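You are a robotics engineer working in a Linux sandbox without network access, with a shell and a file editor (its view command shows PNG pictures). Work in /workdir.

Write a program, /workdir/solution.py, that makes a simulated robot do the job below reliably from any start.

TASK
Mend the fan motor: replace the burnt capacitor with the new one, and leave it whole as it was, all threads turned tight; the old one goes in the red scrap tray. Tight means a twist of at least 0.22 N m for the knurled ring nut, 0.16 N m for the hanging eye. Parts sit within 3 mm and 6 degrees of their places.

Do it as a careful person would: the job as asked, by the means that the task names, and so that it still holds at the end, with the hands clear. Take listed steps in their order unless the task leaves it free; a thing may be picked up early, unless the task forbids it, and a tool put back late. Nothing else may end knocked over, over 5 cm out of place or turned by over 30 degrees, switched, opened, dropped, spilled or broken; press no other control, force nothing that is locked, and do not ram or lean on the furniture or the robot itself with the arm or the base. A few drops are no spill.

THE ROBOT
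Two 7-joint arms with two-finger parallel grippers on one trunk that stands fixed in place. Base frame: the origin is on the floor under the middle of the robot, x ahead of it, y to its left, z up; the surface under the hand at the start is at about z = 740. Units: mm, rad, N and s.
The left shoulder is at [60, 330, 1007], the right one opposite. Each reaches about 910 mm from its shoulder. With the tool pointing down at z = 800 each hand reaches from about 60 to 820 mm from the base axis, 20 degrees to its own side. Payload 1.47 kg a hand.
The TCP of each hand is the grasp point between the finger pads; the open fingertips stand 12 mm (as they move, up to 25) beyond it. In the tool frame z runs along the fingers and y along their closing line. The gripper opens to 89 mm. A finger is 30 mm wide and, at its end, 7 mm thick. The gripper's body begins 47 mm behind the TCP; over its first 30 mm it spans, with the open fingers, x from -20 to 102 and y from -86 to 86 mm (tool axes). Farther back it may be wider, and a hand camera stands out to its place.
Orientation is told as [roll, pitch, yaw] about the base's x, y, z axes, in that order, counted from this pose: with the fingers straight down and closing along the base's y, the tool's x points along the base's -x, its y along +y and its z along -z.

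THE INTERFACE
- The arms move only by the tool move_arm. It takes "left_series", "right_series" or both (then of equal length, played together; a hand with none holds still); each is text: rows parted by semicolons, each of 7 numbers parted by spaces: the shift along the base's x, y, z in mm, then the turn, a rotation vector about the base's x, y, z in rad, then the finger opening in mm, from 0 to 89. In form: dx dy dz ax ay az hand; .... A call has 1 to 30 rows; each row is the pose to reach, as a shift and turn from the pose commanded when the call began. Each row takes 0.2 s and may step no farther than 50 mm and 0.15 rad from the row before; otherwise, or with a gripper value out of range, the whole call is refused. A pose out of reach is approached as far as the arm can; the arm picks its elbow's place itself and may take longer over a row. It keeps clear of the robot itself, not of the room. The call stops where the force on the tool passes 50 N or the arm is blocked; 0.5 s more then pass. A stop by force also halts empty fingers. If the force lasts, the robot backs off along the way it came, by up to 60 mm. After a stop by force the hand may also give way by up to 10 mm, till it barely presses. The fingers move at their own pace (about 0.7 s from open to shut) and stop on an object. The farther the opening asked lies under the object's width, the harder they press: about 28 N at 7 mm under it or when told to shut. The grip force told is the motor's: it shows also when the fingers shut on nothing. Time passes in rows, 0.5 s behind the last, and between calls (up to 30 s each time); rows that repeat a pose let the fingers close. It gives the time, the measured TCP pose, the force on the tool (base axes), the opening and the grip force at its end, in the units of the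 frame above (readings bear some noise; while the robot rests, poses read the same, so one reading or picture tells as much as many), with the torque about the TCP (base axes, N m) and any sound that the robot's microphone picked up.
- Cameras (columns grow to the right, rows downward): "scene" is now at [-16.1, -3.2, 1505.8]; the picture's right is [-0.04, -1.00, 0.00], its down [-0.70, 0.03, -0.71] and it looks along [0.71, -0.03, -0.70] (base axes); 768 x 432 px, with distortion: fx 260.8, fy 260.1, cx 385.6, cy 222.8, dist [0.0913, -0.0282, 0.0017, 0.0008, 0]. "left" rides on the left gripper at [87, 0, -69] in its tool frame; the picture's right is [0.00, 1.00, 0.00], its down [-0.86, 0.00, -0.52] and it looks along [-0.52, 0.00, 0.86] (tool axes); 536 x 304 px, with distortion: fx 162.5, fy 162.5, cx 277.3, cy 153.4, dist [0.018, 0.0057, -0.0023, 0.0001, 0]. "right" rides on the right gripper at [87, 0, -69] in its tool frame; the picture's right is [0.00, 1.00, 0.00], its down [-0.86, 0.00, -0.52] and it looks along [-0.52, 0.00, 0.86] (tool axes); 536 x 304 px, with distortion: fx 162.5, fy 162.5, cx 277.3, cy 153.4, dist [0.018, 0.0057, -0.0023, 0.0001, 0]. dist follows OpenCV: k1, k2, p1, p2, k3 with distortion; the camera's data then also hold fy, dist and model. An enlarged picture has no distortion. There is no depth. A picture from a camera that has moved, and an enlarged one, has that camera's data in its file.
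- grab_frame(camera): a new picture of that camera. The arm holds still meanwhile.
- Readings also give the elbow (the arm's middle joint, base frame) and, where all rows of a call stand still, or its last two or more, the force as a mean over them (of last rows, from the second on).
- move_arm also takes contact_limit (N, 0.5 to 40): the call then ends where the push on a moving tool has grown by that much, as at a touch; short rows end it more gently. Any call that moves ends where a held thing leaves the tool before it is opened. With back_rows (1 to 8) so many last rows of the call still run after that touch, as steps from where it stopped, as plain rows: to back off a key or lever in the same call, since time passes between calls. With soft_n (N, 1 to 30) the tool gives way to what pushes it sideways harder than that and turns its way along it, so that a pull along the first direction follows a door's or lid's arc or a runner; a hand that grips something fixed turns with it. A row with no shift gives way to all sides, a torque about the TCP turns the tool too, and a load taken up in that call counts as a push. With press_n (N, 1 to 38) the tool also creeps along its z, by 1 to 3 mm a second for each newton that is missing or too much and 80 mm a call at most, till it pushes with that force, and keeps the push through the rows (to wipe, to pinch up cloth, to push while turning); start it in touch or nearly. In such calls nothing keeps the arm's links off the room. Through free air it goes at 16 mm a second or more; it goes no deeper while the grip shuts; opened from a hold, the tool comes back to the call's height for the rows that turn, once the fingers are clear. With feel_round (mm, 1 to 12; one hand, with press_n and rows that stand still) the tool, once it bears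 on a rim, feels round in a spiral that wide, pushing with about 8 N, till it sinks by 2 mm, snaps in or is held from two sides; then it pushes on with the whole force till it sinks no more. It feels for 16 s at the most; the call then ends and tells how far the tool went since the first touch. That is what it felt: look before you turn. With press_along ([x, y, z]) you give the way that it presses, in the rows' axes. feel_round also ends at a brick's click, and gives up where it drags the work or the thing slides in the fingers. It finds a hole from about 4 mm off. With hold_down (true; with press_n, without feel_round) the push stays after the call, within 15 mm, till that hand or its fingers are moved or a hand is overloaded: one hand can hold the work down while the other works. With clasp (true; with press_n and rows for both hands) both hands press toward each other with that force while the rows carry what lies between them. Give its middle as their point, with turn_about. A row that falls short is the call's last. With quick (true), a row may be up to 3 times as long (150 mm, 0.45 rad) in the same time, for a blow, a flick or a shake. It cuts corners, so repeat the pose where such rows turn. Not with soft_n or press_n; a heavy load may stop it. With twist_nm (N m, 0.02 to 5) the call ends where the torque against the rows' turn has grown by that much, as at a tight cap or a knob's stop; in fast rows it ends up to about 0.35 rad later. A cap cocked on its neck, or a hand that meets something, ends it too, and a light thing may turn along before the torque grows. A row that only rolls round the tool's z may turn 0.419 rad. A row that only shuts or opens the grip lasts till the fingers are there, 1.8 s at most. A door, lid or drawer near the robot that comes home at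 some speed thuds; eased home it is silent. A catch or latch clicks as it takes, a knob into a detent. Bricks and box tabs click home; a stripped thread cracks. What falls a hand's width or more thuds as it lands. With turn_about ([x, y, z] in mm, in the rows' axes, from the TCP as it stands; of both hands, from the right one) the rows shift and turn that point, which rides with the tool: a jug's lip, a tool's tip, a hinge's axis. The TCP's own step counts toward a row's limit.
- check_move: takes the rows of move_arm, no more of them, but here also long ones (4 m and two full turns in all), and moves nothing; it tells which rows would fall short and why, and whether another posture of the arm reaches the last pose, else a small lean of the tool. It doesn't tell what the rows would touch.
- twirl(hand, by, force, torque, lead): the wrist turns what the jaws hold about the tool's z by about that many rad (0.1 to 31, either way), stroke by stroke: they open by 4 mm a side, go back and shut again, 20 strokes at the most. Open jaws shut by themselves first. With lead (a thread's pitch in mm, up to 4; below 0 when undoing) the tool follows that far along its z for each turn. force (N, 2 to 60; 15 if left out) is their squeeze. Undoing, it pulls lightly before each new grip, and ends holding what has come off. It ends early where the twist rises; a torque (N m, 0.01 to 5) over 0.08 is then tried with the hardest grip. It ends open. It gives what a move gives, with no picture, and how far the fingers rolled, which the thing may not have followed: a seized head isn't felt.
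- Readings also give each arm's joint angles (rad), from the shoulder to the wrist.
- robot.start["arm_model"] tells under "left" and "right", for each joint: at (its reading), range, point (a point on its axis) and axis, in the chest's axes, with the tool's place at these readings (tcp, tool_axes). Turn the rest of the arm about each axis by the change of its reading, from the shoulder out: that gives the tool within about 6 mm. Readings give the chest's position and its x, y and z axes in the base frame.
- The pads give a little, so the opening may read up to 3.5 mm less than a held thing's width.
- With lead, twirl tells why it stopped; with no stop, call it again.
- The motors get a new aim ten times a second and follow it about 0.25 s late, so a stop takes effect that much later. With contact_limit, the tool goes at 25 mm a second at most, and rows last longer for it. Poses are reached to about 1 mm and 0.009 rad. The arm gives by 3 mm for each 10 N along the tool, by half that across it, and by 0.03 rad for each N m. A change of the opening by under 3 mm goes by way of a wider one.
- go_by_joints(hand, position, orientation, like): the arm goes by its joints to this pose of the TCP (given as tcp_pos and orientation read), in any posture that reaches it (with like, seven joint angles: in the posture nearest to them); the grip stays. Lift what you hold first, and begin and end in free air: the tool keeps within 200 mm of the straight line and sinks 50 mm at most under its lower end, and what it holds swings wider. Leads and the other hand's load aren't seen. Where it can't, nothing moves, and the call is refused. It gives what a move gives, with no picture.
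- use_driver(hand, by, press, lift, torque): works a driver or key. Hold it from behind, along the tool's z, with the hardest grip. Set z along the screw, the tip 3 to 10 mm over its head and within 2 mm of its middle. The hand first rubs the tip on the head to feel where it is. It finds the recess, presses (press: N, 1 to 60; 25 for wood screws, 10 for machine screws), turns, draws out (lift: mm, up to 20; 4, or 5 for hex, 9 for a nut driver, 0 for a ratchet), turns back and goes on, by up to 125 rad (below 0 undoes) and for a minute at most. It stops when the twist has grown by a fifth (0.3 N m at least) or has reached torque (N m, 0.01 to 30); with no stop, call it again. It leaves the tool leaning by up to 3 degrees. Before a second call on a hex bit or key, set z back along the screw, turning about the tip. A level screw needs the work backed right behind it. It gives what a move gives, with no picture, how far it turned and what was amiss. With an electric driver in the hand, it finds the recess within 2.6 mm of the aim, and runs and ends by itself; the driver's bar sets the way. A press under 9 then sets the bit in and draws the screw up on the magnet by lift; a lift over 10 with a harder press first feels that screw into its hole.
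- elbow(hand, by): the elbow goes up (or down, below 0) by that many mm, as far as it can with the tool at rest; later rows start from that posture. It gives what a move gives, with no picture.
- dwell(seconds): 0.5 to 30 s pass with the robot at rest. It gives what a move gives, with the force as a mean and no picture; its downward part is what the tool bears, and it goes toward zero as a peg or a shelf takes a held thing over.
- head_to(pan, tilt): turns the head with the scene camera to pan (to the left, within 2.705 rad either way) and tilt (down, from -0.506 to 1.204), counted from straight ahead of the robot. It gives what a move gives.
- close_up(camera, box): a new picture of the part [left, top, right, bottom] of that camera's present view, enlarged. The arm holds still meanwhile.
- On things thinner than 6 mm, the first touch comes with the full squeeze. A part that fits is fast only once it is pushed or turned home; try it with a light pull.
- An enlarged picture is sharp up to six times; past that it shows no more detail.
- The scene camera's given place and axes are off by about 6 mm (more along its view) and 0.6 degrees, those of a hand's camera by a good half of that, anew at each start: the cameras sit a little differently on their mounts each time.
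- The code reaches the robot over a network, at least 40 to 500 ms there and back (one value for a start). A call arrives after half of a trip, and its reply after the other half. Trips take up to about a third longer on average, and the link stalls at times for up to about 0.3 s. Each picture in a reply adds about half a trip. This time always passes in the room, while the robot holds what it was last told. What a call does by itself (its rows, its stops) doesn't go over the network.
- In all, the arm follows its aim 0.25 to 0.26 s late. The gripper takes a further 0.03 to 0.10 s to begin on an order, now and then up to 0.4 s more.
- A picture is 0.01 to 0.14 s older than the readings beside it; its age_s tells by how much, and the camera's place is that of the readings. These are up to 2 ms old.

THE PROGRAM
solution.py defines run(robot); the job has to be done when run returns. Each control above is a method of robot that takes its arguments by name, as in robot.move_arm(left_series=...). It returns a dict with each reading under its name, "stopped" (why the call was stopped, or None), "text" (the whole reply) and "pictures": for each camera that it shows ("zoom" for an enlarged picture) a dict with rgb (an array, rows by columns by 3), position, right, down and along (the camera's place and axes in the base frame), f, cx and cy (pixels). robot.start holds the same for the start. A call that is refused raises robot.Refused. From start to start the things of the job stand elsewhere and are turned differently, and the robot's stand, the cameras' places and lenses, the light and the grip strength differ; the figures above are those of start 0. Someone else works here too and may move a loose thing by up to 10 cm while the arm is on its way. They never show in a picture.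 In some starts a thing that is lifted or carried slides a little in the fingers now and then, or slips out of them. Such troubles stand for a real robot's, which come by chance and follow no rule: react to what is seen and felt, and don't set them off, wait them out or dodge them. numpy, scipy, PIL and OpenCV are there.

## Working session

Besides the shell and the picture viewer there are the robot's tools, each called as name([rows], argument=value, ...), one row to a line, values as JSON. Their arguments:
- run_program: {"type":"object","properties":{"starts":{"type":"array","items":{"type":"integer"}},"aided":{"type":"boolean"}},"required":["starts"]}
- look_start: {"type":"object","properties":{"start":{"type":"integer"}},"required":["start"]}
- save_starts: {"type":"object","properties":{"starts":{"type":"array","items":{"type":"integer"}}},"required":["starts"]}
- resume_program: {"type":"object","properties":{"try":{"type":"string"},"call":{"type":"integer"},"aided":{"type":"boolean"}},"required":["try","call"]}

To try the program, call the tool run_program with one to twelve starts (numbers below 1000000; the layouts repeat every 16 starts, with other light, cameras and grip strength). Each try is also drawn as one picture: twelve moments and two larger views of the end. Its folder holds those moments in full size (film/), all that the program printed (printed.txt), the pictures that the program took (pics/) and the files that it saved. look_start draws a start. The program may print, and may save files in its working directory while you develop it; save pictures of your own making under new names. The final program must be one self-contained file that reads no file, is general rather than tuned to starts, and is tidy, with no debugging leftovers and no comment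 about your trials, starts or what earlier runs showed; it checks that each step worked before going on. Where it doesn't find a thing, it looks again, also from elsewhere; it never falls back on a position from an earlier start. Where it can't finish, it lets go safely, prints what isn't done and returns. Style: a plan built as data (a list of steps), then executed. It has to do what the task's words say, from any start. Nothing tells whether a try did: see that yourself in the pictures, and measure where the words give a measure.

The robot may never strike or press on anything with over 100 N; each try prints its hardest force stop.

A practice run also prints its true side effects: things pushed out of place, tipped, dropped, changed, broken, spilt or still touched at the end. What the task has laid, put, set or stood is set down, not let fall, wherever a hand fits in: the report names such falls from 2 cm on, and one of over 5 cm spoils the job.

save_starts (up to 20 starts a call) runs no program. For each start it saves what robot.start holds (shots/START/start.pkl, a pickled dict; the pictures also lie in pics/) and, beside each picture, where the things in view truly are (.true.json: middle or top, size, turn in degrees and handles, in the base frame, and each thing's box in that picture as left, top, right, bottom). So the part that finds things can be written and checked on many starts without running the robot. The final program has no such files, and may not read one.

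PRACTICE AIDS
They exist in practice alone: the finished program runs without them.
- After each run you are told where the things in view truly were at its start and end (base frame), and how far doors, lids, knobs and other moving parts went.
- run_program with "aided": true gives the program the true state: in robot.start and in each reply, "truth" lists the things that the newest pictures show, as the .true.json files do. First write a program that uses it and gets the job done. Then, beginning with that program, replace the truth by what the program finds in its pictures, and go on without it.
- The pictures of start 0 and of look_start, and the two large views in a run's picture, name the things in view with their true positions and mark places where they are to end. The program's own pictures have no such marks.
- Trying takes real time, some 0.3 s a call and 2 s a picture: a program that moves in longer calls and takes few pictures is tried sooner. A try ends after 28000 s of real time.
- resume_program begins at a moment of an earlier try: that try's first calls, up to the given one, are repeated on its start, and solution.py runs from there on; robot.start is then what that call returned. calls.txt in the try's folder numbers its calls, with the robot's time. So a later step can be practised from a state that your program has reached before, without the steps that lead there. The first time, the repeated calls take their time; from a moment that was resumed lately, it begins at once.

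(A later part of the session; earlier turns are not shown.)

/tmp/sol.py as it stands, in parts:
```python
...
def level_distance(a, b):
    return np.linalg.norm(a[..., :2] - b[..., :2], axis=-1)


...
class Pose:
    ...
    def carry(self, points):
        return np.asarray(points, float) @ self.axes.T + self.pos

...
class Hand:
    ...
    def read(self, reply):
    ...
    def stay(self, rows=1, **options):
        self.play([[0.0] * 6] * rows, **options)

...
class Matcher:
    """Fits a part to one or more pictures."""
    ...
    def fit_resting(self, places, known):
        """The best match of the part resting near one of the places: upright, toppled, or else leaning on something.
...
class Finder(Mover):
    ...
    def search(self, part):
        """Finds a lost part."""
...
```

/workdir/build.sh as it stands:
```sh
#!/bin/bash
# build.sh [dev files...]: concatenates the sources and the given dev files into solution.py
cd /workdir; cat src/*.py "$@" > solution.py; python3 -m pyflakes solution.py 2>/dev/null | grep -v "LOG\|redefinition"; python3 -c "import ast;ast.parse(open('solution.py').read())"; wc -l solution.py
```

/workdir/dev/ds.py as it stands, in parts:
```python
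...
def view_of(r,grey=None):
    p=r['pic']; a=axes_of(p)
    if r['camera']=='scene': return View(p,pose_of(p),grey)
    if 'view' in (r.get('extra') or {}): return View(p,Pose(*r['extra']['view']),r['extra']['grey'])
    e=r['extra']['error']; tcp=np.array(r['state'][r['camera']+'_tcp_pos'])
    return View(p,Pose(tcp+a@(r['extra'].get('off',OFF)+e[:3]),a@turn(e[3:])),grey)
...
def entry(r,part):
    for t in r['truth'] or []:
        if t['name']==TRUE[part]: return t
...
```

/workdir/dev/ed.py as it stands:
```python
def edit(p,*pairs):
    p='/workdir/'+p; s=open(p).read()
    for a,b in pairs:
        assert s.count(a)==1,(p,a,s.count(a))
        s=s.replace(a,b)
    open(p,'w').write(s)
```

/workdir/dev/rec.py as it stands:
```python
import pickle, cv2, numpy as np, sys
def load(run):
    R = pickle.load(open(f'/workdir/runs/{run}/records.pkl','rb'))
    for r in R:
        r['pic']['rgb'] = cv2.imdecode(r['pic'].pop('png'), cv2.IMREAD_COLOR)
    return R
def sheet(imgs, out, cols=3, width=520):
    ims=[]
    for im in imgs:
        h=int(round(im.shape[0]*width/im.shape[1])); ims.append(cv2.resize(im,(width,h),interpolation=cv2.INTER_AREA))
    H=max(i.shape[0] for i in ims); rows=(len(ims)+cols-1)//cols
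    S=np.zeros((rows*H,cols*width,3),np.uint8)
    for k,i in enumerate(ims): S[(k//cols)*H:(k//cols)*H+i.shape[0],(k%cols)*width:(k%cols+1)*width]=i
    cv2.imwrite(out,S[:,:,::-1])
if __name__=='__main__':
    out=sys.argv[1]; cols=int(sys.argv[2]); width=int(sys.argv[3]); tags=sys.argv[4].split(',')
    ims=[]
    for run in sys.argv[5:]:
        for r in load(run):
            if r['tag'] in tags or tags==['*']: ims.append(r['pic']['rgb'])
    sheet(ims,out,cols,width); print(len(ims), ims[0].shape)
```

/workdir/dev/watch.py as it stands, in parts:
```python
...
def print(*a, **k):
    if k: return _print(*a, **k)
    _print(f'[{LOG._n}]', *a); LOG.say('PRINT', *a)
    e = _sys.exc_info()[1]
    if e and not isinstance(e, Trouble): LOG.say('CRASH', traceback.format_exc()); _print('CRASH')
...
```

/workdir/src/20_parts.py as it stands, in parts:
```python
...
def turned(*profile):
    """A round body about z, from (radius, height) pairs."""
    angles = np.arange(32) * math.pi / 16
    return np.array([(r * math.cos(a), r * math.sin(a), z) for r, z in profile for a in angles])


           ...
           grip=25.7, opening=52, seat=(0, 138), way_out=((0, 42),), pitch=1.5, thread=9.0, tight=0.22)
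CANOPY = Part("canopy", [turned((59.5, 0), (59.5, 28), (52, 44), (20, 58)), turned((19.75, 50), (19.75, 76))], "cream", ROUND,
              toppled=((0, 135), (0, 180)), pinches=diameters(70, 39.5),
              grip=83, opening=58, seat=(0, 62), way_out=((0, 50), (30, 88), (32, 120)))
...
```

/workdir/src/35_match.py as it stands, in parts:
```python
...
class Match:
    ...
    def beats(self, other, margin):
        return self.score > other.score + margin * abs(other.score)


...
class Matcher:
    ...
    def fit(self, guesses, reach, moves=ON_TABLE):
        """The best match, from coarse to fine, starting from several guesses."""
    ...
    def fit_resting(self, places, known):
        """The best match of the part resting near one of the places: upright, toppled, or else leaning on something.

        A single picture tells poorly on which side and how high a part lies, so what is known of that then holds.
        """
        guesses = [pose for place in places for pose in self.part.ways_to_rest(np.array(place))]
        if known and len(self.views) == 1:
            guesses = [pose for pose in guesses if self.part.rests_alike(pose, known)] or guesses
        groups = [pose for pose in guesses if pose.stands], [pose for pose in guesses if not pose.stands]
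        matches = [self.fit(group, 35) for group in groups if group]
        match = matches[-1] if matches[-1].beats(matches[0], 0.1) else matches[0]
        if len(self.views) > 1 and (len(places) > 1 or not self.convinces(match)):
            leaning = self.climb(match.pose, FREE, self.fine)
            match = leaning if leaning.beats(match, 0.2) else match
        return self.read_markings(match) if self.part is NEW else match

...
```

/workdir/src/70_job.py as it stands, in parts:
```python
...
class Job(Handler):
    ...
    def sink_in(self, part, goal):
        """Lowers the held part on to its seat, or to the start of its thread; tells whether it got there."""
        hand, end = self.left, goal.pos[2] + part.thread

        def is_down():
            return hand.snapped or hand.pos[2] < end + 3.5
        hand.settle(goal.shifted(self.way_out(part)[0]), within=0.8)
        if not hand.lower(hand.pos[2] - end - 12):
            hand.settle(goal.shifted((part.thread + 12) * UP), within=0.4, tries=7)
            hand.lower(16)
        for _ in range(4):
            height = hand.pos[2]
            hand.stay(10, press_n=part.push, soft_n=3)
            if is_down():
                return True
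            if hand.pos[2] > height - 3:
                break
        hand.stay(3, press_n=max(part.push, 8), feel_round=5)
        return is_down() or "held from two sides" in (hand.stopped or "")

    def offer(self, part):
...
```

View /workdir/dev/canopy_model.png

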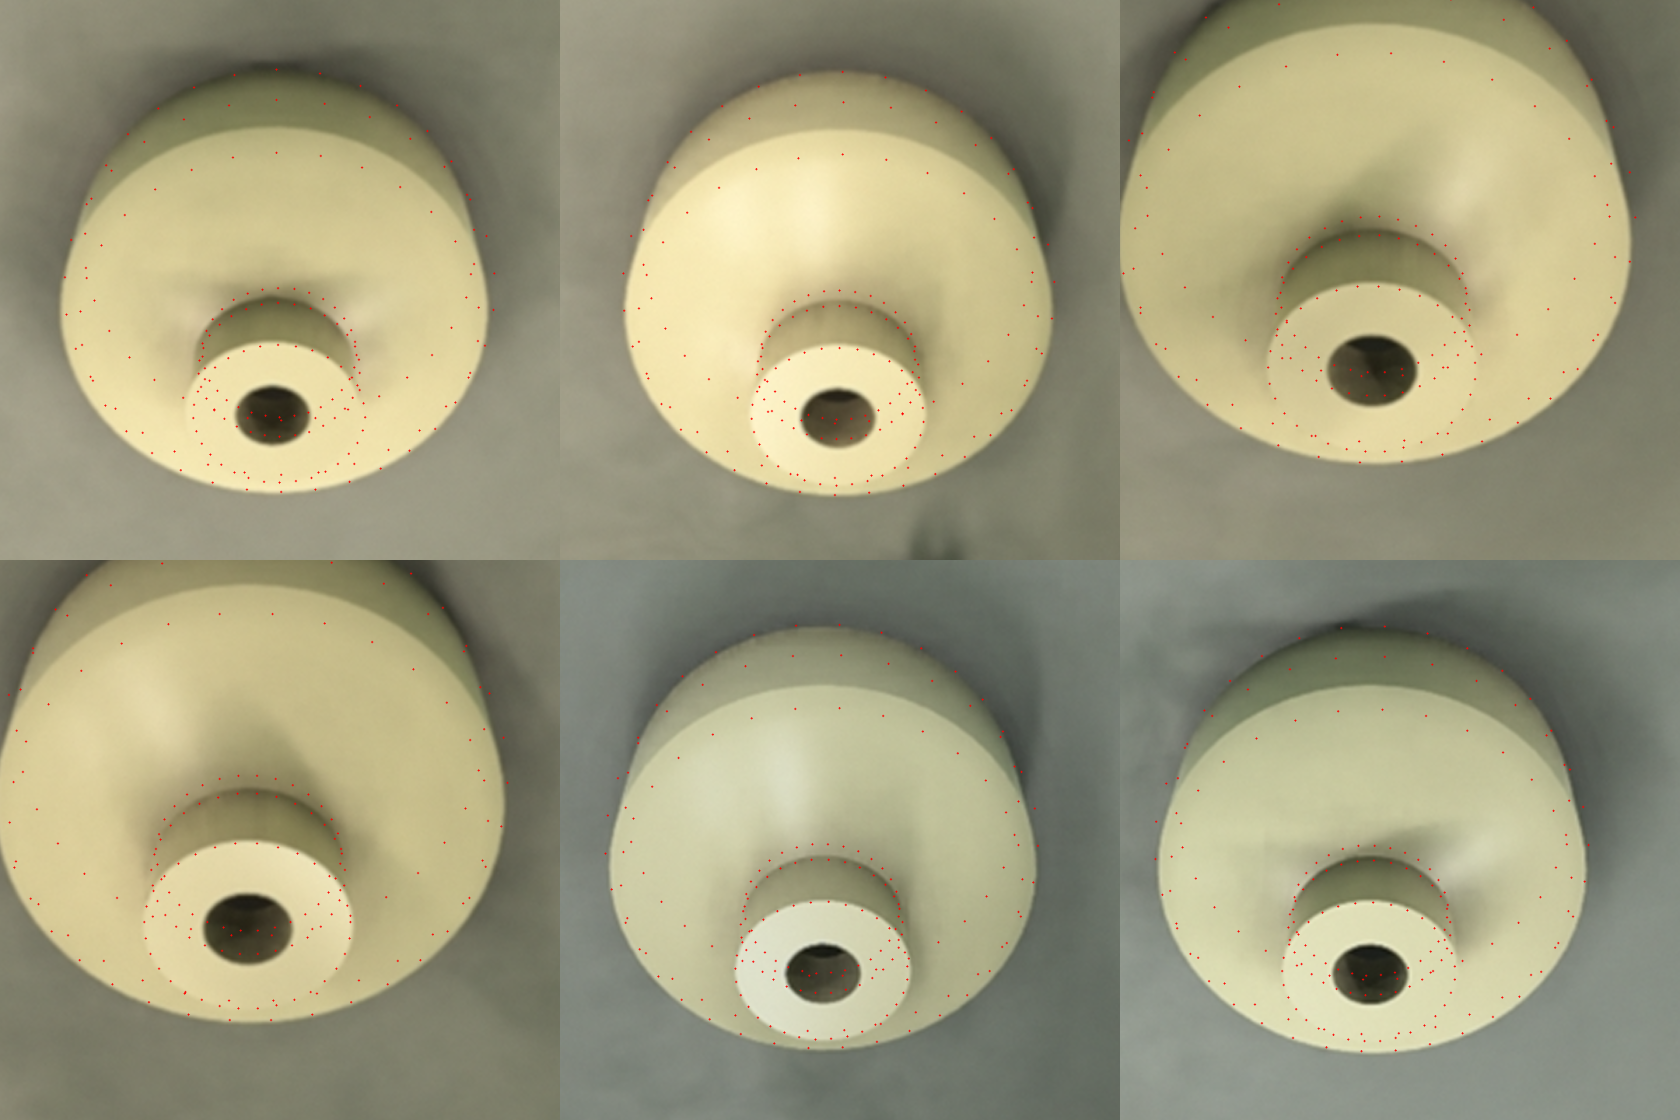

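```bash
cd /workdir && time python3 dev/t_canopy_bias.py "[((59.5,0),(56,38),(20,56)),((60,0),(56,38),(20,56)),((59,0),(56,38),(20,56)),((59.5,0),(56.5,38),(20,56)),((59.5,0),(56,40),(20,56)),((60,0),(56,40),(20,56)),((59.5,0),(56,39),(20,56))]"
```

```text
184
((59.5, 0), (56, 38), (20, 56)) mean [1.08 0.19 1.38 0.69] std [0.73 1.06]
((60, 0), (56, 38), (20, 56)) mean [1.13 0.19 1.35 0.68] std [0.96 1.37]
((59, 0), (56, 38), (20, 56)) mean [1.11 0.28 1.4  0.69] std [0.65 0.95]
((59.5, 0), (56.5, 38), (20, 56)) mean [0.55 0.1  1.53 0.8 ] std [0.56 0.72]
((59.5, 0), (56, 40), (20, 56)) mean [0.25 0.04 1.72 0.93] std [0.37 0.43]
((60, 0), (56, 40), (20, 56)) mean [0.27 0.03 1.58 0.85] std [0.4  0.53]
((59.5, 0), (56, 39), (20, 56)) mean [0.56 0.08 1.57 0.83] std [0.46 0.65]
real	2m16.063s
user	4m15.422s
sys	0m5.590s
```

```bash
cd /workdir && time python3 dev/t_canopy_bias.py "[((58.5,0),(56,40),(20,56)),((58,0),(56,40),(20,56)),((59,0),(56.5,40),(20,56)),((59,0),(56,41),(20,56)),((59,0),(55.5,42),(20,56)),((59,0),(56,40),(20,56))]"
```

```text
184
((58.5, 0), (56, 40), (20, 56)) mean [0.17 0.08 1.77 0.95] std [0.37 0.39]
((58, 0), (56, 40), (20, 56)) mean [0.17 0.1  1.72 0.89] std [0.39 0.45]
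((59, 0), (56.5, 40), (20, 56)) mean [0.08 0.03 1.79 0.97] std [0.36 0.36]
((59, 0), (56, 41), (20, 56)) mean [0.   0.02 1.76 0.95] std [0.36 0.37]
((59, 0), (55.5, 42), (20, 56)) mean [-0.07  0.01  1.66  0.88] std [0.37 0.38]
((59, 0), (56, 40), (20, 56)) mean [0.2  0.05 1.79 0.97] std [0.36 0.37]
real	2m1.054s
user	3m44.794s
sys	0m4.675s
```

View /workdir/dev/canopy_model.png

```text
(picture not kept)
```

```bash
cd /workdir && cat dev/canopy.sh dev/inject_canopy.py dev/t_aslant.py dev/refit.py
```

```text
for r in "$@"; do echo $r; grep "FIT canopy\|PICK can\|DRAG\|===== [or]\|PRINT" $r/log.txt | sed 's/levels.*score/s/; s/ERR.*true//; s/cpu.*//; s/, /,/g; s/FIT canopy . views \[[^]]*\]//; s/   # //; s/ s .* f [0-9.]*//; s/tool \[[^]]*\]//; s/PICK canopy//; s/ at \[.*//' | uniq | tr '\n' '|' | sed 's/=====/\n/g; s/  */ /g' | cut -c1-700; echo; done

# dev only: lets the canopy fall once close to the shaft
_state = dict(rng=None, done=False, job=None)
_play = Hand.play
_init = Job.__init__
def _job_init(self, robot):
    _init(self, robot); _state['job'] = self
    rng = np.random.default_rng(int(abs(sum(robot.start['left_tcp_pos']) * 10 + robot.start['pictures']['scene']['f'] * 100)))
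    _state.update(off=rng.uniform(*DROP_RANGE), back=rng.random() < 0.4)
Job.__init__ = _job_init
def _dropping_play(self, rows, **options):
    if self.load is CANOPY and not options and not _state['done'] and ('mount' in LOG.tag) == _state['back']:
        motor = _state['job'].bench.motor.pos
        foot = (self.pose @ self.hold).pos
        fine = [np.array(rows[-1]) * t for t in np.linspace(0, 1, 101)]
        d = np.array([level_distance(foot + r[:3], motor) for r in fine])
        if d.min() < _state['off'] < d.max() and foot[2] + rows[-1][2] / 2 > 880:
            row = fine[int(np.argmin(np.abs(d - _state['off'])))]
            n = max(1, len(rows))
            _play(self, [list(row * k / n) for k in range(1, n + 1)])
            _state['done'] = True
            LOG.say('INJECT canopy at', np.round((self.pose @ self.hold).pos - motor))
            self.load = None
            self.set_grip(64)
            raise Dropped(CANOPY, self.pose @ self.hold)
    return _play(self, rows, **options)
Hand.play = _dropping_play
DROP_RANGE = (20, 110)
exec(open('/workdir/dev/ds.py').read())
from multiprocessing import Pool
def one(run):
    R=load(run); out=[]
    t0=next(entry(r,CANOPY) for r in R if entry(r,CANOPY)); motor=upright([*t0['centre'][:2],740])
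    for i,r in enumerate(R):
        e=r.get('extra') or {}
        if e.get('part')=='canopy' and e['n']==2 and level_distance(np.array(e['places'][0]),motor.pos)<75 and entry(r,CANOPY) and len(out)<6:
            views=[view_of(q) for q in R[i-1:i+1]][::-1]
            M=Matcher(views,CANOPY,motor.carry([0,0,131])); m=M.fit([motor.spun(k*ROUND/2)@CANOPY_ASLANT for k in range(48)],0)
            t=entry(r,CANOPY); out.append(f"{run} {r['n']} off {level_distance(np.array(e['places'][0]),motor.pos):.0f} s {m.score:.2f} o {m.outline:.2f} f {m.fill:.2f} {np.round(m.pose.carry(CANOPY.middle)-t['centre'],1)} tilt {t.get('tilt')}")
    return out
with Pool(2) as p:
    for o in p.map(one,sys.argv[1:]): print(*o,sep='\n')
# refit.py filter runs...: repeats the logged fits with the present sources
exec(open('/workdir/dev/ds.py').read())
from multiprocessing import Pool
def one(run):
    R=load(run); out=[]
    for i,r in enumerate(R):
        e=r.get('extra') or {}
        if 'part' in e and eval(sys.argv[1]):
            part=PARTS[e['part']]; views=[view_of(q) for q in R[i-e['n']+1:i+1]][::-1]
            M=Matcher(views,part,np.array(e['places'][0])+part.middle); m=M.fit_resting(e['places'],None)
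            t=entry(r,part); T=true_pose(r,part)
            err='absent' if not t else f"{np.round(m.pose.carry(part.middle)-(t['centre'] if part is not TRAY else T.carry(part.middle)),1)} yaw {math.degrees(wrap((m.pose.yaw-T.yaw)*2*math.pi/part.period)*part.period/2/math.pi):.0f} truetilt {t.get('tilt')}"
            out.append(f"{run} {r['n']} {part.name[:7]} {r['camera'][0]} s {m.score:.2f} o {m.outline:.2f} f {m.fill:.2f} {'' if M.convinces(m) else 'BAD'} tilt {math.degrees(math.acos(np.clip(m.pose.axes[2,2],-1,1))):.0f} {err}")
    return out
with Pool(2) as p:
    for o in p.map(one,sys.argv[2:]): print(*o,sep='\n')
```

```bash
cd /workdir && export OMP_NUM_THREADS=1 && cp -r src dev/src_v8 && head -12 dev/ds.py
RUNS=$(grep -l "FIT canopy.*true tilt \(1[0-9][0-9]\|[2-9][0-9]\)" runs/*/log.txt | cut -d/ -f2 | while read r; do [ -f runs/$r/records.pkl ] && echo $r; done); echo $RUNS > /tmp/runs.txt; echo $RUNS | wc -w
F="e['part']=='canopy' and entry(r,CANOPY) and (entry(r,CANOPY).get('tilt',0)>3 or level_distance(np.array(e['places'][0]),np.array(entry(r,CANOPY)['centre']))>20)"
timeout 270 python3 dev/refit.py "$F" $RUNS > /tmp/old.txt
python3 - <<'E'
exec(open('/workdir/dev/ed.py').read())
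edit('src/20_parts.py',("turned((59.5, 0), (59.5, 28), (52, 44), (20, 58))","turned((59, 0), (56.25, 40), (20, 56))"))
edit('src/70_job.py',("""                break
        hand.stay(3, press_n=max(part.push, 8), feel_round=5)
""","""                break
        if part is CANOPY and hand.pos[2] < end + 12:  # it may have slid in the fingers; a touch on its top will tell
            return True
        hand.stay(3, press_n=max(part.push, 8), feel_round=5)
"""))
E
./build.sh; timeout 270 python3 dev/refit.py "$F" $RUNS > /tmp/new.txt; wc -l /tmp/old.txt /tmp/new.txt
```

```text
import sys,json,glob,time; sys.path.insert(0,'/workdir/dev')
from rec import *
import pickle
for f in sorted(glob.glob('/workdir/src/*.py')):
    if not (globals().get('PARTIAL') and f>'/workdir/src/4'): exec(open(f).read())
PARTS={p.name:p for p in (EYE,NUT,CANOPY,CLIP,OLD,NEW,TRAY)}
PARTS['knurled ring nut']=NUT
TRUE = {EYE: 'hanging eye', NUT: 'knurled ring nut', CANOPY: 'canopy', CLIP: 'retaining clip', OLD: 'burnt capacitor', NEW: 'new capacitor', TRAY: 'fan scrap tray'}
class FakeRobot:
    def __init__(s,k): s.start=pickle.load(open(f'/workdir/shots/{k%16}/start.pkl','rb'))
OFF=np.array([[0,-0.8555,-0.5178],[1,0,0],[0,-0.5178,0.8555]]).T@[86.6,0,-69.3]
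def start_of(run):
22
1709 solution.py
  162 /tmp/old.txt
  162 /tmp/new.txt
  324 total
```

```bash
cd /workdir && python3 - <<'E'
import re, numpy as np, collections
def rd(f):
    out=[]
    for l in open(f):
        e=np.array([float(x) for x in re.search(r'\[(.*?)\]',l).group(1).split()])
        tilt=int(re.search(r' tilt (\d+)',l).group(1)); tt=int(l.split()[-1])
        right=np.linalg.norm(e)<8 and abs(tilt-tt)<12
        out.append((('refused' if 'BAD' in l else 'taken')+('-right' if right else '-wrong'),np.linalg.norm(e),l.strip()))
    return out
A,B=rd('/tmp/old.txt'),rd('/tmp/new.txt')
for X in (A,B): print(collections.Counter(x[0] for x in X), np.mean([x[1] for x in X if x[0]=='taken-right']).round(2))
for a,b in zip(A,B):
    if a[0]!=b[0] or b[0]=='taken-wrong': print(a[0],'->',b[0],'\n   ',a[2],'\n   ',b[2])
E
OMP_NUM_THREADS=1 python3 dev/t_aslant.py $(cat /tmp/runs.txt) | grep "tilt [345][0-9]$"
```

```text
Counter({'taken-right': 103, 'refused-wrong': 50, 'taken-wrong': 9}) 0.85
Counter({'taken-right': 103, 'refused-wrong': 48, 'taken-wrong': 11}) 0.66
refused-wrong -> taken-wrong 
    025_start26 185 canopy l s 0.48 o 0.32 f 0.95 BAD tilt 135 [21.4 -1.1  3.1] yaw 6 truetilt 180 
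    025_start26 185 canopy l s 0.53 o 0.39 f 0.91  tilt 135 [ -8.3 -12.4   3.3] yaw 7 truetilt 180
taken-wrong -> taken-wrong 
    042_start0 186 canopy l s 0.95 o 0.51 f 0.92  tilt 135 [-15.4  -8.2   3.3] yaw 5 truetilt 180 
    042_start0 186 canopy l s 0.93 o 0.45 f 0.93  tilt 135 [-15.9  -5.1   3.5] yaw -2 truetilt 180
taken-wrong -> taken-right 
    042_start1 200 canopy l s 1.04 o 0.43 f 0.84  tilt 180 [16.9  0.8 -2.7] yaw -3 truetilt 135 
    042_start1 200 canopy l s 2.05 o 0.99 f 0.91  tilt 135 [0.4 0.1 0.5] yaw -2 truetilt 135
taken-wrong -> taken-wrong 
    042_start1 204 canopy l s 0.94 o 0.47 f 0.80  tilt 180 [18.   0.8 -2.7] yaw -6 truetilt 135 
    042_start1 204 canopy l s 0.97 o 0.48 f 0.80  tilt 180 [16.6  3.2 -2.7] yaw -4 truetilt 135
taken-wrong -> taken-wrong 
    042_start3 185 canopy l s 0.89 o 0.42 f 0.94  tilt 135 [-11.8 -13.1   3.4] yaw 3 truetilt 180 
    042_start3 185 canopy l s 1.00 o 0.52 f 0.94  tilt 135 [ -5.6 -15.    3.6] yaw -2 truetilt 180
taken-right -> taken-wrong 
    043_start0 334 canopy l s 0.89 o 0.39 f 0.96  tilt 180 [ 0.4 -0.2  0.3] yaw -6 truetilt 180 
    043_start0 334 canopy l s 0.98 o 0.51 f 0.96  tilt 135 [-13.7 -10.6   3.5] yaw 7 truetilt 180
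taken-wrong -> taken-wrong 
    043_start1 174 canopy l s 0.96 o 0.60 f 0.97  tilt 135 [-13.6 -11.8   3.2] yaw -0 truetilt 180 
    043_start1 174 canopy l s 0.80 o 0.44 f 0.90  tilt 135 [ -1.5 -13.6   3.4] yaw 6 truetilt 180
refused-wrong -> taken-wrong 
    043_start2 191 canopy l s 0.88 o 0.36 f 0.90 BAD tilt 180 [-11.3  12.7  -2.9] yaw 3 truetilt 135 
    043_start2 191 canopy l s 1.13 o 0.56 f 0.90  tilt 180 [-9.1 13.4 -2.9] yaw 3 truetilt 135
taken-wrong -> taken-right 
    043_start2 276 canopy l s 1.02 o 0.44 f 0.92  tilt 135 [-12.4   4.4   0.1] yaw 3 truetilt 135 
    043_start2 276 canopy l s 1.68 o 0.94 f 0.94  tilt 135 [ 0.9 -0.6  0.3] yaw 5 truetilt 135
taken-wrong -> taken-wrong 
    043_start2 336 canopy l s 0.99 o 0.49 f 0.89  tilt 135 [-20.1  -9.7   0.1] yaw -3 truetilt 135 
    043_start2 336 canopy l s 1.04 o 0.48 f 0.91  tilt 135 [-10.9 -10.9   0.3] yaw 2 truetilt 135
taken-wrong -> taken-wrong 
    043_start3 187 canopy l s 0.89 o 0.44 f 0.94  tilt 135 [-16.6  -2.7   3.3] yaw 4 truetilt 180 
    043_start3 187 canopy l s 0.97 o 0.46 f 0.95  tilt 135 [-16.2  -4.    3.5] yaw 2 truetilt 180
refused-wrong -> taken-wrong 
    043_start3 328 canopy l s 1.01 o 0.34 f 0.93 BAD tilt 180 [-9.3 14.1 -2.7] yaw 2 truetilt 135 
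    043_start3 328 canopy l s 1.10 o 0.40 f 0.93  tilt 180 [-9.6 13.5 -2.7] yaw 4 truetilt 135
taken-wrong -> taken-wrong 
    043_start4 234 canopy l s 0.93 o 0.54 f 0.97  tilt 135 [-15.2   8.4   3.2] yaw 3 truetilt 180 
    043_start4 234 canopy l s 0.92 o 0.50 f 0.97  tilt 135 [-13.   10.5   3.4] yaw -3 truetilt 180
taken-right -> refused-wrong 
    043_start4 349 canopy l s 1.05 o 0.72 f 0.97  tilt 135 [-0.   0.6  0.2] yaw 3 truetilt 135 
    043_start4 349 canopy l s 0.61 o 0.33 f 0.87 BAD tilt 180 [ 2.5 13.3 -2.8] yaw -2 truetilt 135
032_start10 184 off 35 s 1.39 o 0.56 f 0.99 [ 0.3  0.1 -0.4] tilt 44
032_start14 387 off 35 s 1.51 o 0.64 f 0.99 [-0.1 -0.1 -0.4] tilt 44
032_start2 323 off 35 s 1.40 o 0.58 f 0.99 [ 0.6 -0.4 -0.4] tilt 44
034_start10 233 off 35 s 1.40 o 0.57 f 0.99 [ 0.5 -0.2 -0.4] tilt 45
034_start5 210 off 35 s 1.48 o 0.61 f 0.99 [ 0.7  0.4 -0.4] tilt 45
034_start7 187 off 35 s 1.60 o 0.70 f 0.99 [ 0.5 -0.3 -0.4] tilt 44
040_start11 182 off 35 s 1.42 o 0.58 f 0.99 [-0.2 -0.2 -0.4] tilt 44
044_start10 237 off 35 s 1.40 o 0.57 f 0.99 [-0.1 -0.5 -0.4] tilt 44
```

```bash
cd /workdir && cat > dev/t_top.py <<'E'
exec(open('/workdir/dev/ds.py').read())
ims=[]
for run,n in [('025_start26',185),('042_start0',186),('042_start1',204),('042_start3',185),('043_start0',334),('043_start1',174),('043_start2',191),('043_start2',336),('043_start3',187),('043_start3',328),('043_start4',234),('043_start4',349)]:
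    R=load(run); i=[r['n'] for r in R].index(n); r=R[i]; e=r['extra']
    views=[view_of(q) for q in R[i-e['n']+1:i+1]][::-1]
    M=Matcher(views,CANOPY,np.array(e['places'][0])+CANOPY.middle); m=M.fit_resting(e['places'],None)
    t=entry(r,CANOPY)
    print(run,n,e['n'],'true off %.0f'%level_distance(np.array(e['places'][0]),np.array(t['centre'])),'fit off %.0f'%level_distance(np.array(e['places'][0]),m.pose.carry(CANOPY.middle)), 's %.2f'%m.score, 'err %.1f'%np.linalg.norm(m.pose.carry(CANOPY.middle)-t['centre']))
E
OMP_NUM_THREADS=1 python3 dev/t_top.py
```

```text
025_start26 185 2 true off 87 fit off 83 s 0.53 err 15.3
042_start0 186 2 true off 65 fit off 66 s 0.93 err 17.0
042_start1 204 2 true off 17 fit off 2 s 0.97 err 17.2
042_start3 185 2 true off 71 fit off 84 s 1.00 err 16.4
043_start0 334 2 true off 53 fit off 57 s 0.98 err 17.7
043_start1 174 2 true off 70 fit off 63 s 0.80 err 14.1
043_start2 191 2 true off 34 fit off 22 s 1.13 err 16.4
043_start2 336 2 true off 31 fit off 37 s 1.04 err 15.5
043_start3 187 2 true off 69 fit off 69 s 0.97 err 17.0
043_start3 328 2 true off 29 fit off 13 s 1.10 err 16.8
043_start4 234 2 true off 69 fit off 72 s 0.92 err 17.1
043_start4 349 2 true off 54 fit off 54 s 0.61 err 13.8
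```

```bash
cd /workdir && export OMP_NUM_THREADS=1 && RUNS=$(ls runs/*/records.pkl | cut -d/ -f2 | awk '$0>"023"') && echo $RUNS > /tmp/runs_all.txt
F="r.get('truth') and e['part']!='scrap tray' and entry(r,PARTS[e['part']]) and (entry(r,PARTS[e['part']]).get('tilt',0)>3 or r['n']%6==0)"
(time python3 dev/refit.py "$F" $RUNS > /tmp/old.txt) 2>&1 | grep -v "^$\|user\|sys" | tail -5
python3 - <<'E'
exec(open('/workdir/dev/ed.py').read())
edit('src/35_match.py',("""        groups = [pose for pose in guesses if pose.stands], [pose for pose in guesses if not pose.stands]
        matches = [self.fit(group, 35) for group in groups if group]
        match = matches[-1] if matches[-1].beats(matches[0], 0.1) else matches[0]
""","""        by_side = {}
        for pose in guesses:
            by_side.setdefault(tuple(pose.axes[2].round(2)), []).append(pose)
        matches = [self.fit(group, 35) for group in by_side.values()]
        best = max(matches, key=lambda match: match.score)
        match = best if best.beats(matches[0], 0.1) else matches[0]
"""))
E
./build.sh; (time python3 dev/refit.py "$F" $RUNS > /tmp/new.txt) 2>&1 | grep -v "^$\|user\|sys" | tail -5; wc -l /tmp/old.txt /tmp/new.txt
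```

```text
real	8m7.528s
1712 solution.py
Still running in the background as job /tmp/bash_jobs.1000/11955ae50f46 (pid 3505).
```

```bash
cd /workdir && cat /tmp/bash_jobs.1000/11955ae50f46/stdout; python3 - <<'E'
import re, numpy as np, collections
def rd(f):
    out=[]
    for l in open(f):
        e=np.array([float(x) for x in re.search(r'\[(.*?)\]',l).group(1).split()])
        tilt=int(re.search(r' tilt (\d+)',l).group(1)); tt=int(l.split()[-1])
        sym=' ring nu' in l or ' burnt' in l
        right=np.linalg.norm(e)<4 and (abs(tilt-tt)<12 or sym and abs(180-tilt-tt)<12)
        out.append((('refused' if 'BAD' in l else 'taken')+('-right' if right else '-wrong'),np.linalg.norm(e),l.strip()))
    return out
A,B=rd('/tmp/old.txt'),rd('/tmp/new.txt')
for X in (A,B): print(collections.Counter(x[0] for x in X), np.mean([x[1] for x in X if x[0]=='taken-right']).round(2))
print(collections.Counter((a[0],b[0],b[2].split()[2]) for a,b in zip(A,B) if a[0]!=b[0]))
for a,b in zip(A,B):
    if a[0]!=b[0] and b[0]!='taken-right': print(a[0],'->',b[0],'\n   ',a[2],'\n   ',b[2])
print()
for a,b in zip(A,B):
    if a[0]==b[0]=='taken-wrong': print(b[2])
E
```

```text
real	8m7.528s
1712 solution.py
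real	10m26.734s
   891 /tmp/old.txt
   891 /tmp/new.txt
  1782 totalTraceback (most recent call last):
  File "<stdin>", line 11, in <module>
  File "<stdin>", line 5, in rd
AttributeError: 'NoneType' object has no attribute 'group'
```

```bash
cd /workdir && cat > dev/cmp_fits.py <<'E'
import re, numpy as np, collections
def rd(f):
    out=[]
    for l in open(f):
        if not l.strip(): continue
        e=np.array([float(x) for x in re.search(r'\[(.*?)\]',l).group(1).split()])
        tilt=int(re.search(r' tilt (\d+)',l).group(1)); tt=int(l.split()[-1])
        sym=' ring nu' in l or ' burnt' in l
        right=np.linalg.norm(e)<4 and (abs(tilt-tt)<12 or sym and abs(180-tilt-tt)<12)
        out.append((('refused' if 'BAD' in l else 'taken')+('-right' if right else '-wrong'),np.linalg.norm(e),l.strip()))
    return out
A,B=rd('/tmp/old.txt'),rd('/tmp/new.txt')
for X in (A,B): print(collections.Counter(x[0] for x in X), np.mean([x[1] for x in X if x[0]=='taken-right']).round(2))
print(collections.Counter((a[0],b[0],b[2].split()[2]) for a,b in zip(A,B) if a[0]!=b[0]))
for a,b in zip(A,B):
    if a[0]!=b[0] and b[0]!='taken-right': print(a[0],'->',b[0],'\n   ',a[2],'\n   ',b[2])
print()
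for a,b in zip(A,B):
    if a[0]==b[0]=='taken-wrong': print(b[2])
E
python3 dev/cmp_fits.py
```

```text
Counter({'taken-right': 587, 'refused-wrong': 219, 'taken-wrong': 71, 'refused-right': 3}) 0.81
Counter({'taken-right': 600, 'refused-wrong': 217, 'taken-wrong': 60, 'refused-right': 3}) 0.81
Counter({('taken-wrong', 'taken-right', 'canopy'): 11, ('taken-wrong', 'taken-right', 'burnt'): 1, ('refused-wrong', 'taken-right', 'clip'): 1, ('refused-wrong', 'taken-wrong', 'canopy'): 1})
refused-wrong -> taken-wrong 
    043_start4 349 canopy l s 0.61 o 0.33 f 0.87 BAD tilt 180 [ 2.5 13.3 -2.8] yaw -2 truetilt 135 
    043_start4 349 canopy l s 0.68 o 0.41 f 0.88  tilt 135 [-12.4  19.3   0.4] yaw 4 truetilt 135

023_start48 99 hanging l s 0.67 o 0.57 f 0.72  tilt 102 [4.1 2.  0.1] yaw -5 truetilt 102
023_start49 243 burnt c r s 2.15 o 0.75 f 0.93  tilt 0 [ 4.5 -6.3  5.1] yaw 0 truetilt 90
023_start49 258 burnt c r s 1.98 o 0.62 f 0.89  tilt 0 [5.7 2.2 5.1] yaw -0 truetilt 90
023_start56 253 burnt c r s 2.10 o 0.78 f 0.94  tilt 0 [1.3 6.2 5.1] yaw 1 truetilt 90
023_start56 289 burnt c r s 2.31 o 0.74 f 0.96  tilt 0 [-1.9 -7.1  5.1] yaw 1 truetilt 90
023_start56 310 burnt c r s 2.22 o 0.67 f 0.95  tilt 0 [-1.8 -7.6  5.1] yaw 1 truetilt 90
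023_start56 326 burnt c r s 1.70 o 0.60 f 0.83  tilt 0 [7.9 2.7 5.1] yaw 0 truetilt 90
025_start35 158 ring nu l s 0.48 o 0.59 f 0.57  tilt 0 [ 4.7  7.2 -1.8] yaw 0 truetilt 7
025_start35 259 burnt c r s 1.76 o 0.66 f 0.85  tilt 0 [ 2.1 -2.   5.2] yaw -0 truetilt 90
025_start51 464 hanging r s 0.56 o 0.51 f 0.70  tilt 0 [-14.4   2.9  15.8] yaw -27 truetilt 96
025_start57 277 burnt c r s 2.49 o 0.81 f 0.97  tilt 90 [-2.8  3.4  0.3] yaw 0 truetilt 90
025_start57 293 burnt c r s 2.39 o 0.79 f 0.91  tilt 90 [-4.6  0.4  0.3] yaw -0 truetilt 90
025_start57 432 canopy l s 1.18 o 0.53 f 0.97  tilt 0 [-0.5 -1.3 -6.7] yaw -7 truetilt 7
025_start57 436 canopy l s 1.10 o 0.47 f 0.97  tilt 0 [-0.4  1.3 -6.7] yaw 5 truetilt 7
025_start57 441 canopy l s 1.09 o 0.47 f 0.96  tilt 0 [-0.3  1.2 -6.7] yaw -0 truetilt 7
032_start14 258 burnt c r s 2.22 o 0.79 f 0.90  tilt 0 [-4.3 -1.1 -0.1] yaw -0 truetilt 0
032_start5 397 hanging l s 0.48 o 0.55 f 0.77  tilt 102 [ 5.3  0.2 -0. ] yaw 3 truetilt 102
032_start9 234 burnt c r s 1.54 o 0.55 f 0.84  tilt 0 [5.3 2.6 0.2] yaw -0 truetilt 0
034_start1 363 clip r s 2.64 o 1.03 f 0.84  tilt 90 [ 4.6 -1.5  0.6] yaw 0 truetilt 90
034_start12 187 canopy l s 0.68 o 0.38 f 0.88  tilt 135 [ 8.7 -4.3 -3.7] yaw 6 truetilt 7
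034_start12 215 canopy l s 1.15 o 0.49 f 0.97  tilt 0 [-2.  -1.  -6.9] yaw 3 truetilt 7
034_start12 410 canopy l s 1.10 o 0.47 f 0.97  tilt 0 [-0.4  2.  -6.9] yaw -1 truetilt 7
034_start12 415 canopy l s 1.13 o 0.49 f 0.96  tilt 0 [-1.3  1.1 -6.9] yaw -2 truetilt 7
034_start13 235 burnt c l s 2.74 o 0.79 f 0.93  tilt 90 [ 3.2 -2.2 -4. ] yaw -0 truetilt 90
034_start14 202 clip l s 0.92 o 0.54 f 0.67  tilt 90 [ 2.1  4.2 -6.8] yaw 8 truetilt 90
034_start15 259 burnt c r s 2.47 o 0.82 f 0.97  tilt 90 [ 0.6  6.4 -0. ] yaw -1 truetilt 90
034_start15 279 burnt c r s 2.29 o 0.81 f 0.98  tilt 90 [ 0.1  6.  -0. ] yaw -0 truetilt 90
034_start15 294 burnt c r s 2.43 o 0.90 f 0.96  tilt 90 [ 6.  -0.7 -0. ] yaw -0 truetilt 90
034_start15 311 burnt c r s 2.07 o 0.67 f 0.91  tilt 0 [-3.9  1.2  5. ] yaw 0 truetilt 90
034_start3 450 ring nu l s 0.94 o 0.52 f 0.72  tilt 0 [ 2.5 -3.2  0.1] yaw 3 truetilt 0
034_start5 316 burnt c r s 1.93 o 0.69 f 0.87  tilt 0 [-5.6 -1.2  5.3] yaw -0 truetilt 90
034_start5 333 burnt c r s 1.40 o 0.59 f 0.75  tilt 0 [6.2 3.5 5.3] yaw 0 truetilt 90
034_start9 255 burnt c r s 1.92 o 0.71 f 0.86  tilt 0 [-7.4 -0.5  5.1] yaw -1 truetilt 90
034_start9 274 burnt c r s 1.78 o 0.59 f 0.86  tilt 90 [ 1.1  0.8 -3.9] yaw -1 truetilt 90
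038_start3 161 hanging l s 0.40 o 0.43 f 0.72  tilt 102 [2.  5.  0.9] yaw 7 truetilt 102
040_start11 275 burnt c r s 2.17 o 0.67 f 0.96  tilt 0 [ 2.9 -4.3  5.2] yaw -1 truetilt 90
040_start11 305 burnt c r s 2.07 o 0.62 f 0.94  tilt 0 [ 3.  -5.   5.2] yaw -0 truetilt 90
040_start11 321 burnt c r s 1.65 o 0.66 f 0.78  tilt 0 [5.6 0.9 5.2] yaw 0 truetilt 90
040_start12 251 burnt c r s 1.88 o 0.61 f 0.87  tilt 90 [-0.7  0.6 -4.6] yaw 1 truetilt 180
040_start14 101 hanging l s 0.77 o 0.68 f 0.77  tilt 102 [ 2.8  4.3 -0. ] yaw -35 truetilt 102
040_start14 266 burnt c r s 2.54 o 0.83 f 0.95  tilt 0 [-4.6 -1.   0.2] yaw -0 truetilt 180
040_start14 478 ring nu r s 2.78 o 1.02 f 0.93  tilt 0 [-2.6 -0.9  4.2] yaw -6 truetilt 180
040_start23 226 burnt c r s 1.88 o 0.57 f 0.96  tilt 90 [3.5 2.7 0.1] yaw 0 truetilt 90
040_start23 245 burnt c r s 1.46 o 0.53 f 0.82  tilt 90 [ 2.9 -2.8  0.1] yaw 0 truetilt 90
040_start5 286 burnt c r s 2.07 o 0.62 f 0.92  tilt 0 [-3.8 16.1  5.3] yaw 0 truetilt 90
040_start5 288 burnt c r s 1.85 o 0.64 f 0.87  tilt 0 [-4.4 -2.7  5.3] yaw 0 truetilt 90
040_start5 290 burnt c r s 2.04 o 0.77 f 0.87  tilt 0 [-5.1 -4.5  5.3] yaw 0 truetilt 90
040_start6 488 hanging l s 0.87 o 0.59 f 0.70  tilt 96 [-2.4 -1.8  9.9] yaw 36 truetilt 88
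044_start9 238 burnt c l s 2.43 o 0.80 f 0.98  tilt 90 [-1.6 -0.1 -3.8] yaw -0 truetilt 90
047_start18 200 ring nu l s 1.61 o 0.52 f 0.90  tilt 0 [-0.4 -0.2  1.2] yaw 2 truetilt 35
047_start18 204 ring nu l s 1.59 o 0.51 f 0.89  tilt 0 [-0.3 -0.5  1.2] yaw 5 truetilt 36
047_start33 279 canopy l s 1.00 o 0.47 f 0.98  tilt 0 [-1.4 -0.9 -5.8] yaw 6 truetilt 6
047_start33 283 canopy l s 1.16 o 0.49 f 0.97  tilt 0 [-0.6  0.1 -5.8] yaw -3 truetilt 6
047_start33 287 canopy l s 1.09 o 0.44 f 0.98  tilt 0 [-1.5 -1.5 -5.8] yaw -3 truetilt 6
047_start33 292 canopy l s 1.10 o 0.43 f 0.98  tilt 0 [-1.4 -0.7 -5.8] yaw -4 truetilt 6
047_start4 225 hanging l s 0.95 o 0.70 f 0.78  tilt 102 [ 1.3 -1.8  5. ] yaw -1 truetilt 90
047_start4 229 hanging l s 0.94 o 0.60 f 0.78  tilt 102 [ 0.5 -2.   5. ] yaw 2 truetilt 90
047_start4 238 hanging l s 0.99 o 0.64 f 0.78  tilt 102 [1.9 0.1 5. ] yaw -12 truetilt 90
060_start114 222 new cap r s 1.72 o 0.70 f 0.93  tilt 0 [7.5 1.2 0.2] yaw 0 truetilt 0
```

```bash
cd /workdir && ./build.sh && awk 'length>130' solution.py | wc -l && diff dev/clean_v8.py solution.py; cp solution.py dev/clean_v9.py
```

```text
1712 solution.py
0
407c407
< CANOPY = Part("canopy", [turned((59.5, 0), (59.5, 28), (52, 44), (20, 58)), turned((19.75, 50), (19.75, 76))], "cream", ROUND,
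---
> CANOPY = Part("canopy", [turned((59, 0), (56.25, 40), (20, 56)), turned((19.75, 50), (19.75, 76))], "cream", ROUND,
760,762c760,765
<         groups = [pose for pose in guesses if pose.stands], [pose for pose in guesses if not pose.stands]
<         matches = [self.fit(group, 35) for group in groups if group]
<         match = matches[-1] if matches[-1].beats(matches[0], 0.1) else matches[0]
---
>         by_side = {}
>         for pose in guesses:
>             by_side.setdefault(tuple(pose.axes[2].round(2)), []).append(pose)
>         matches = [self.fit(group, 35) for group in by_side.values()]
>         best = max(matches, key=lambda match: match.score)
>         match = best if best.beats(matches[0], 0.1) else matches[0]
1597a1601,1602
>         if part is CANOPY and hand.pos[2] < end + 12:  # it may have slid in the fingers; a touch on its top will tell
>             return True
```

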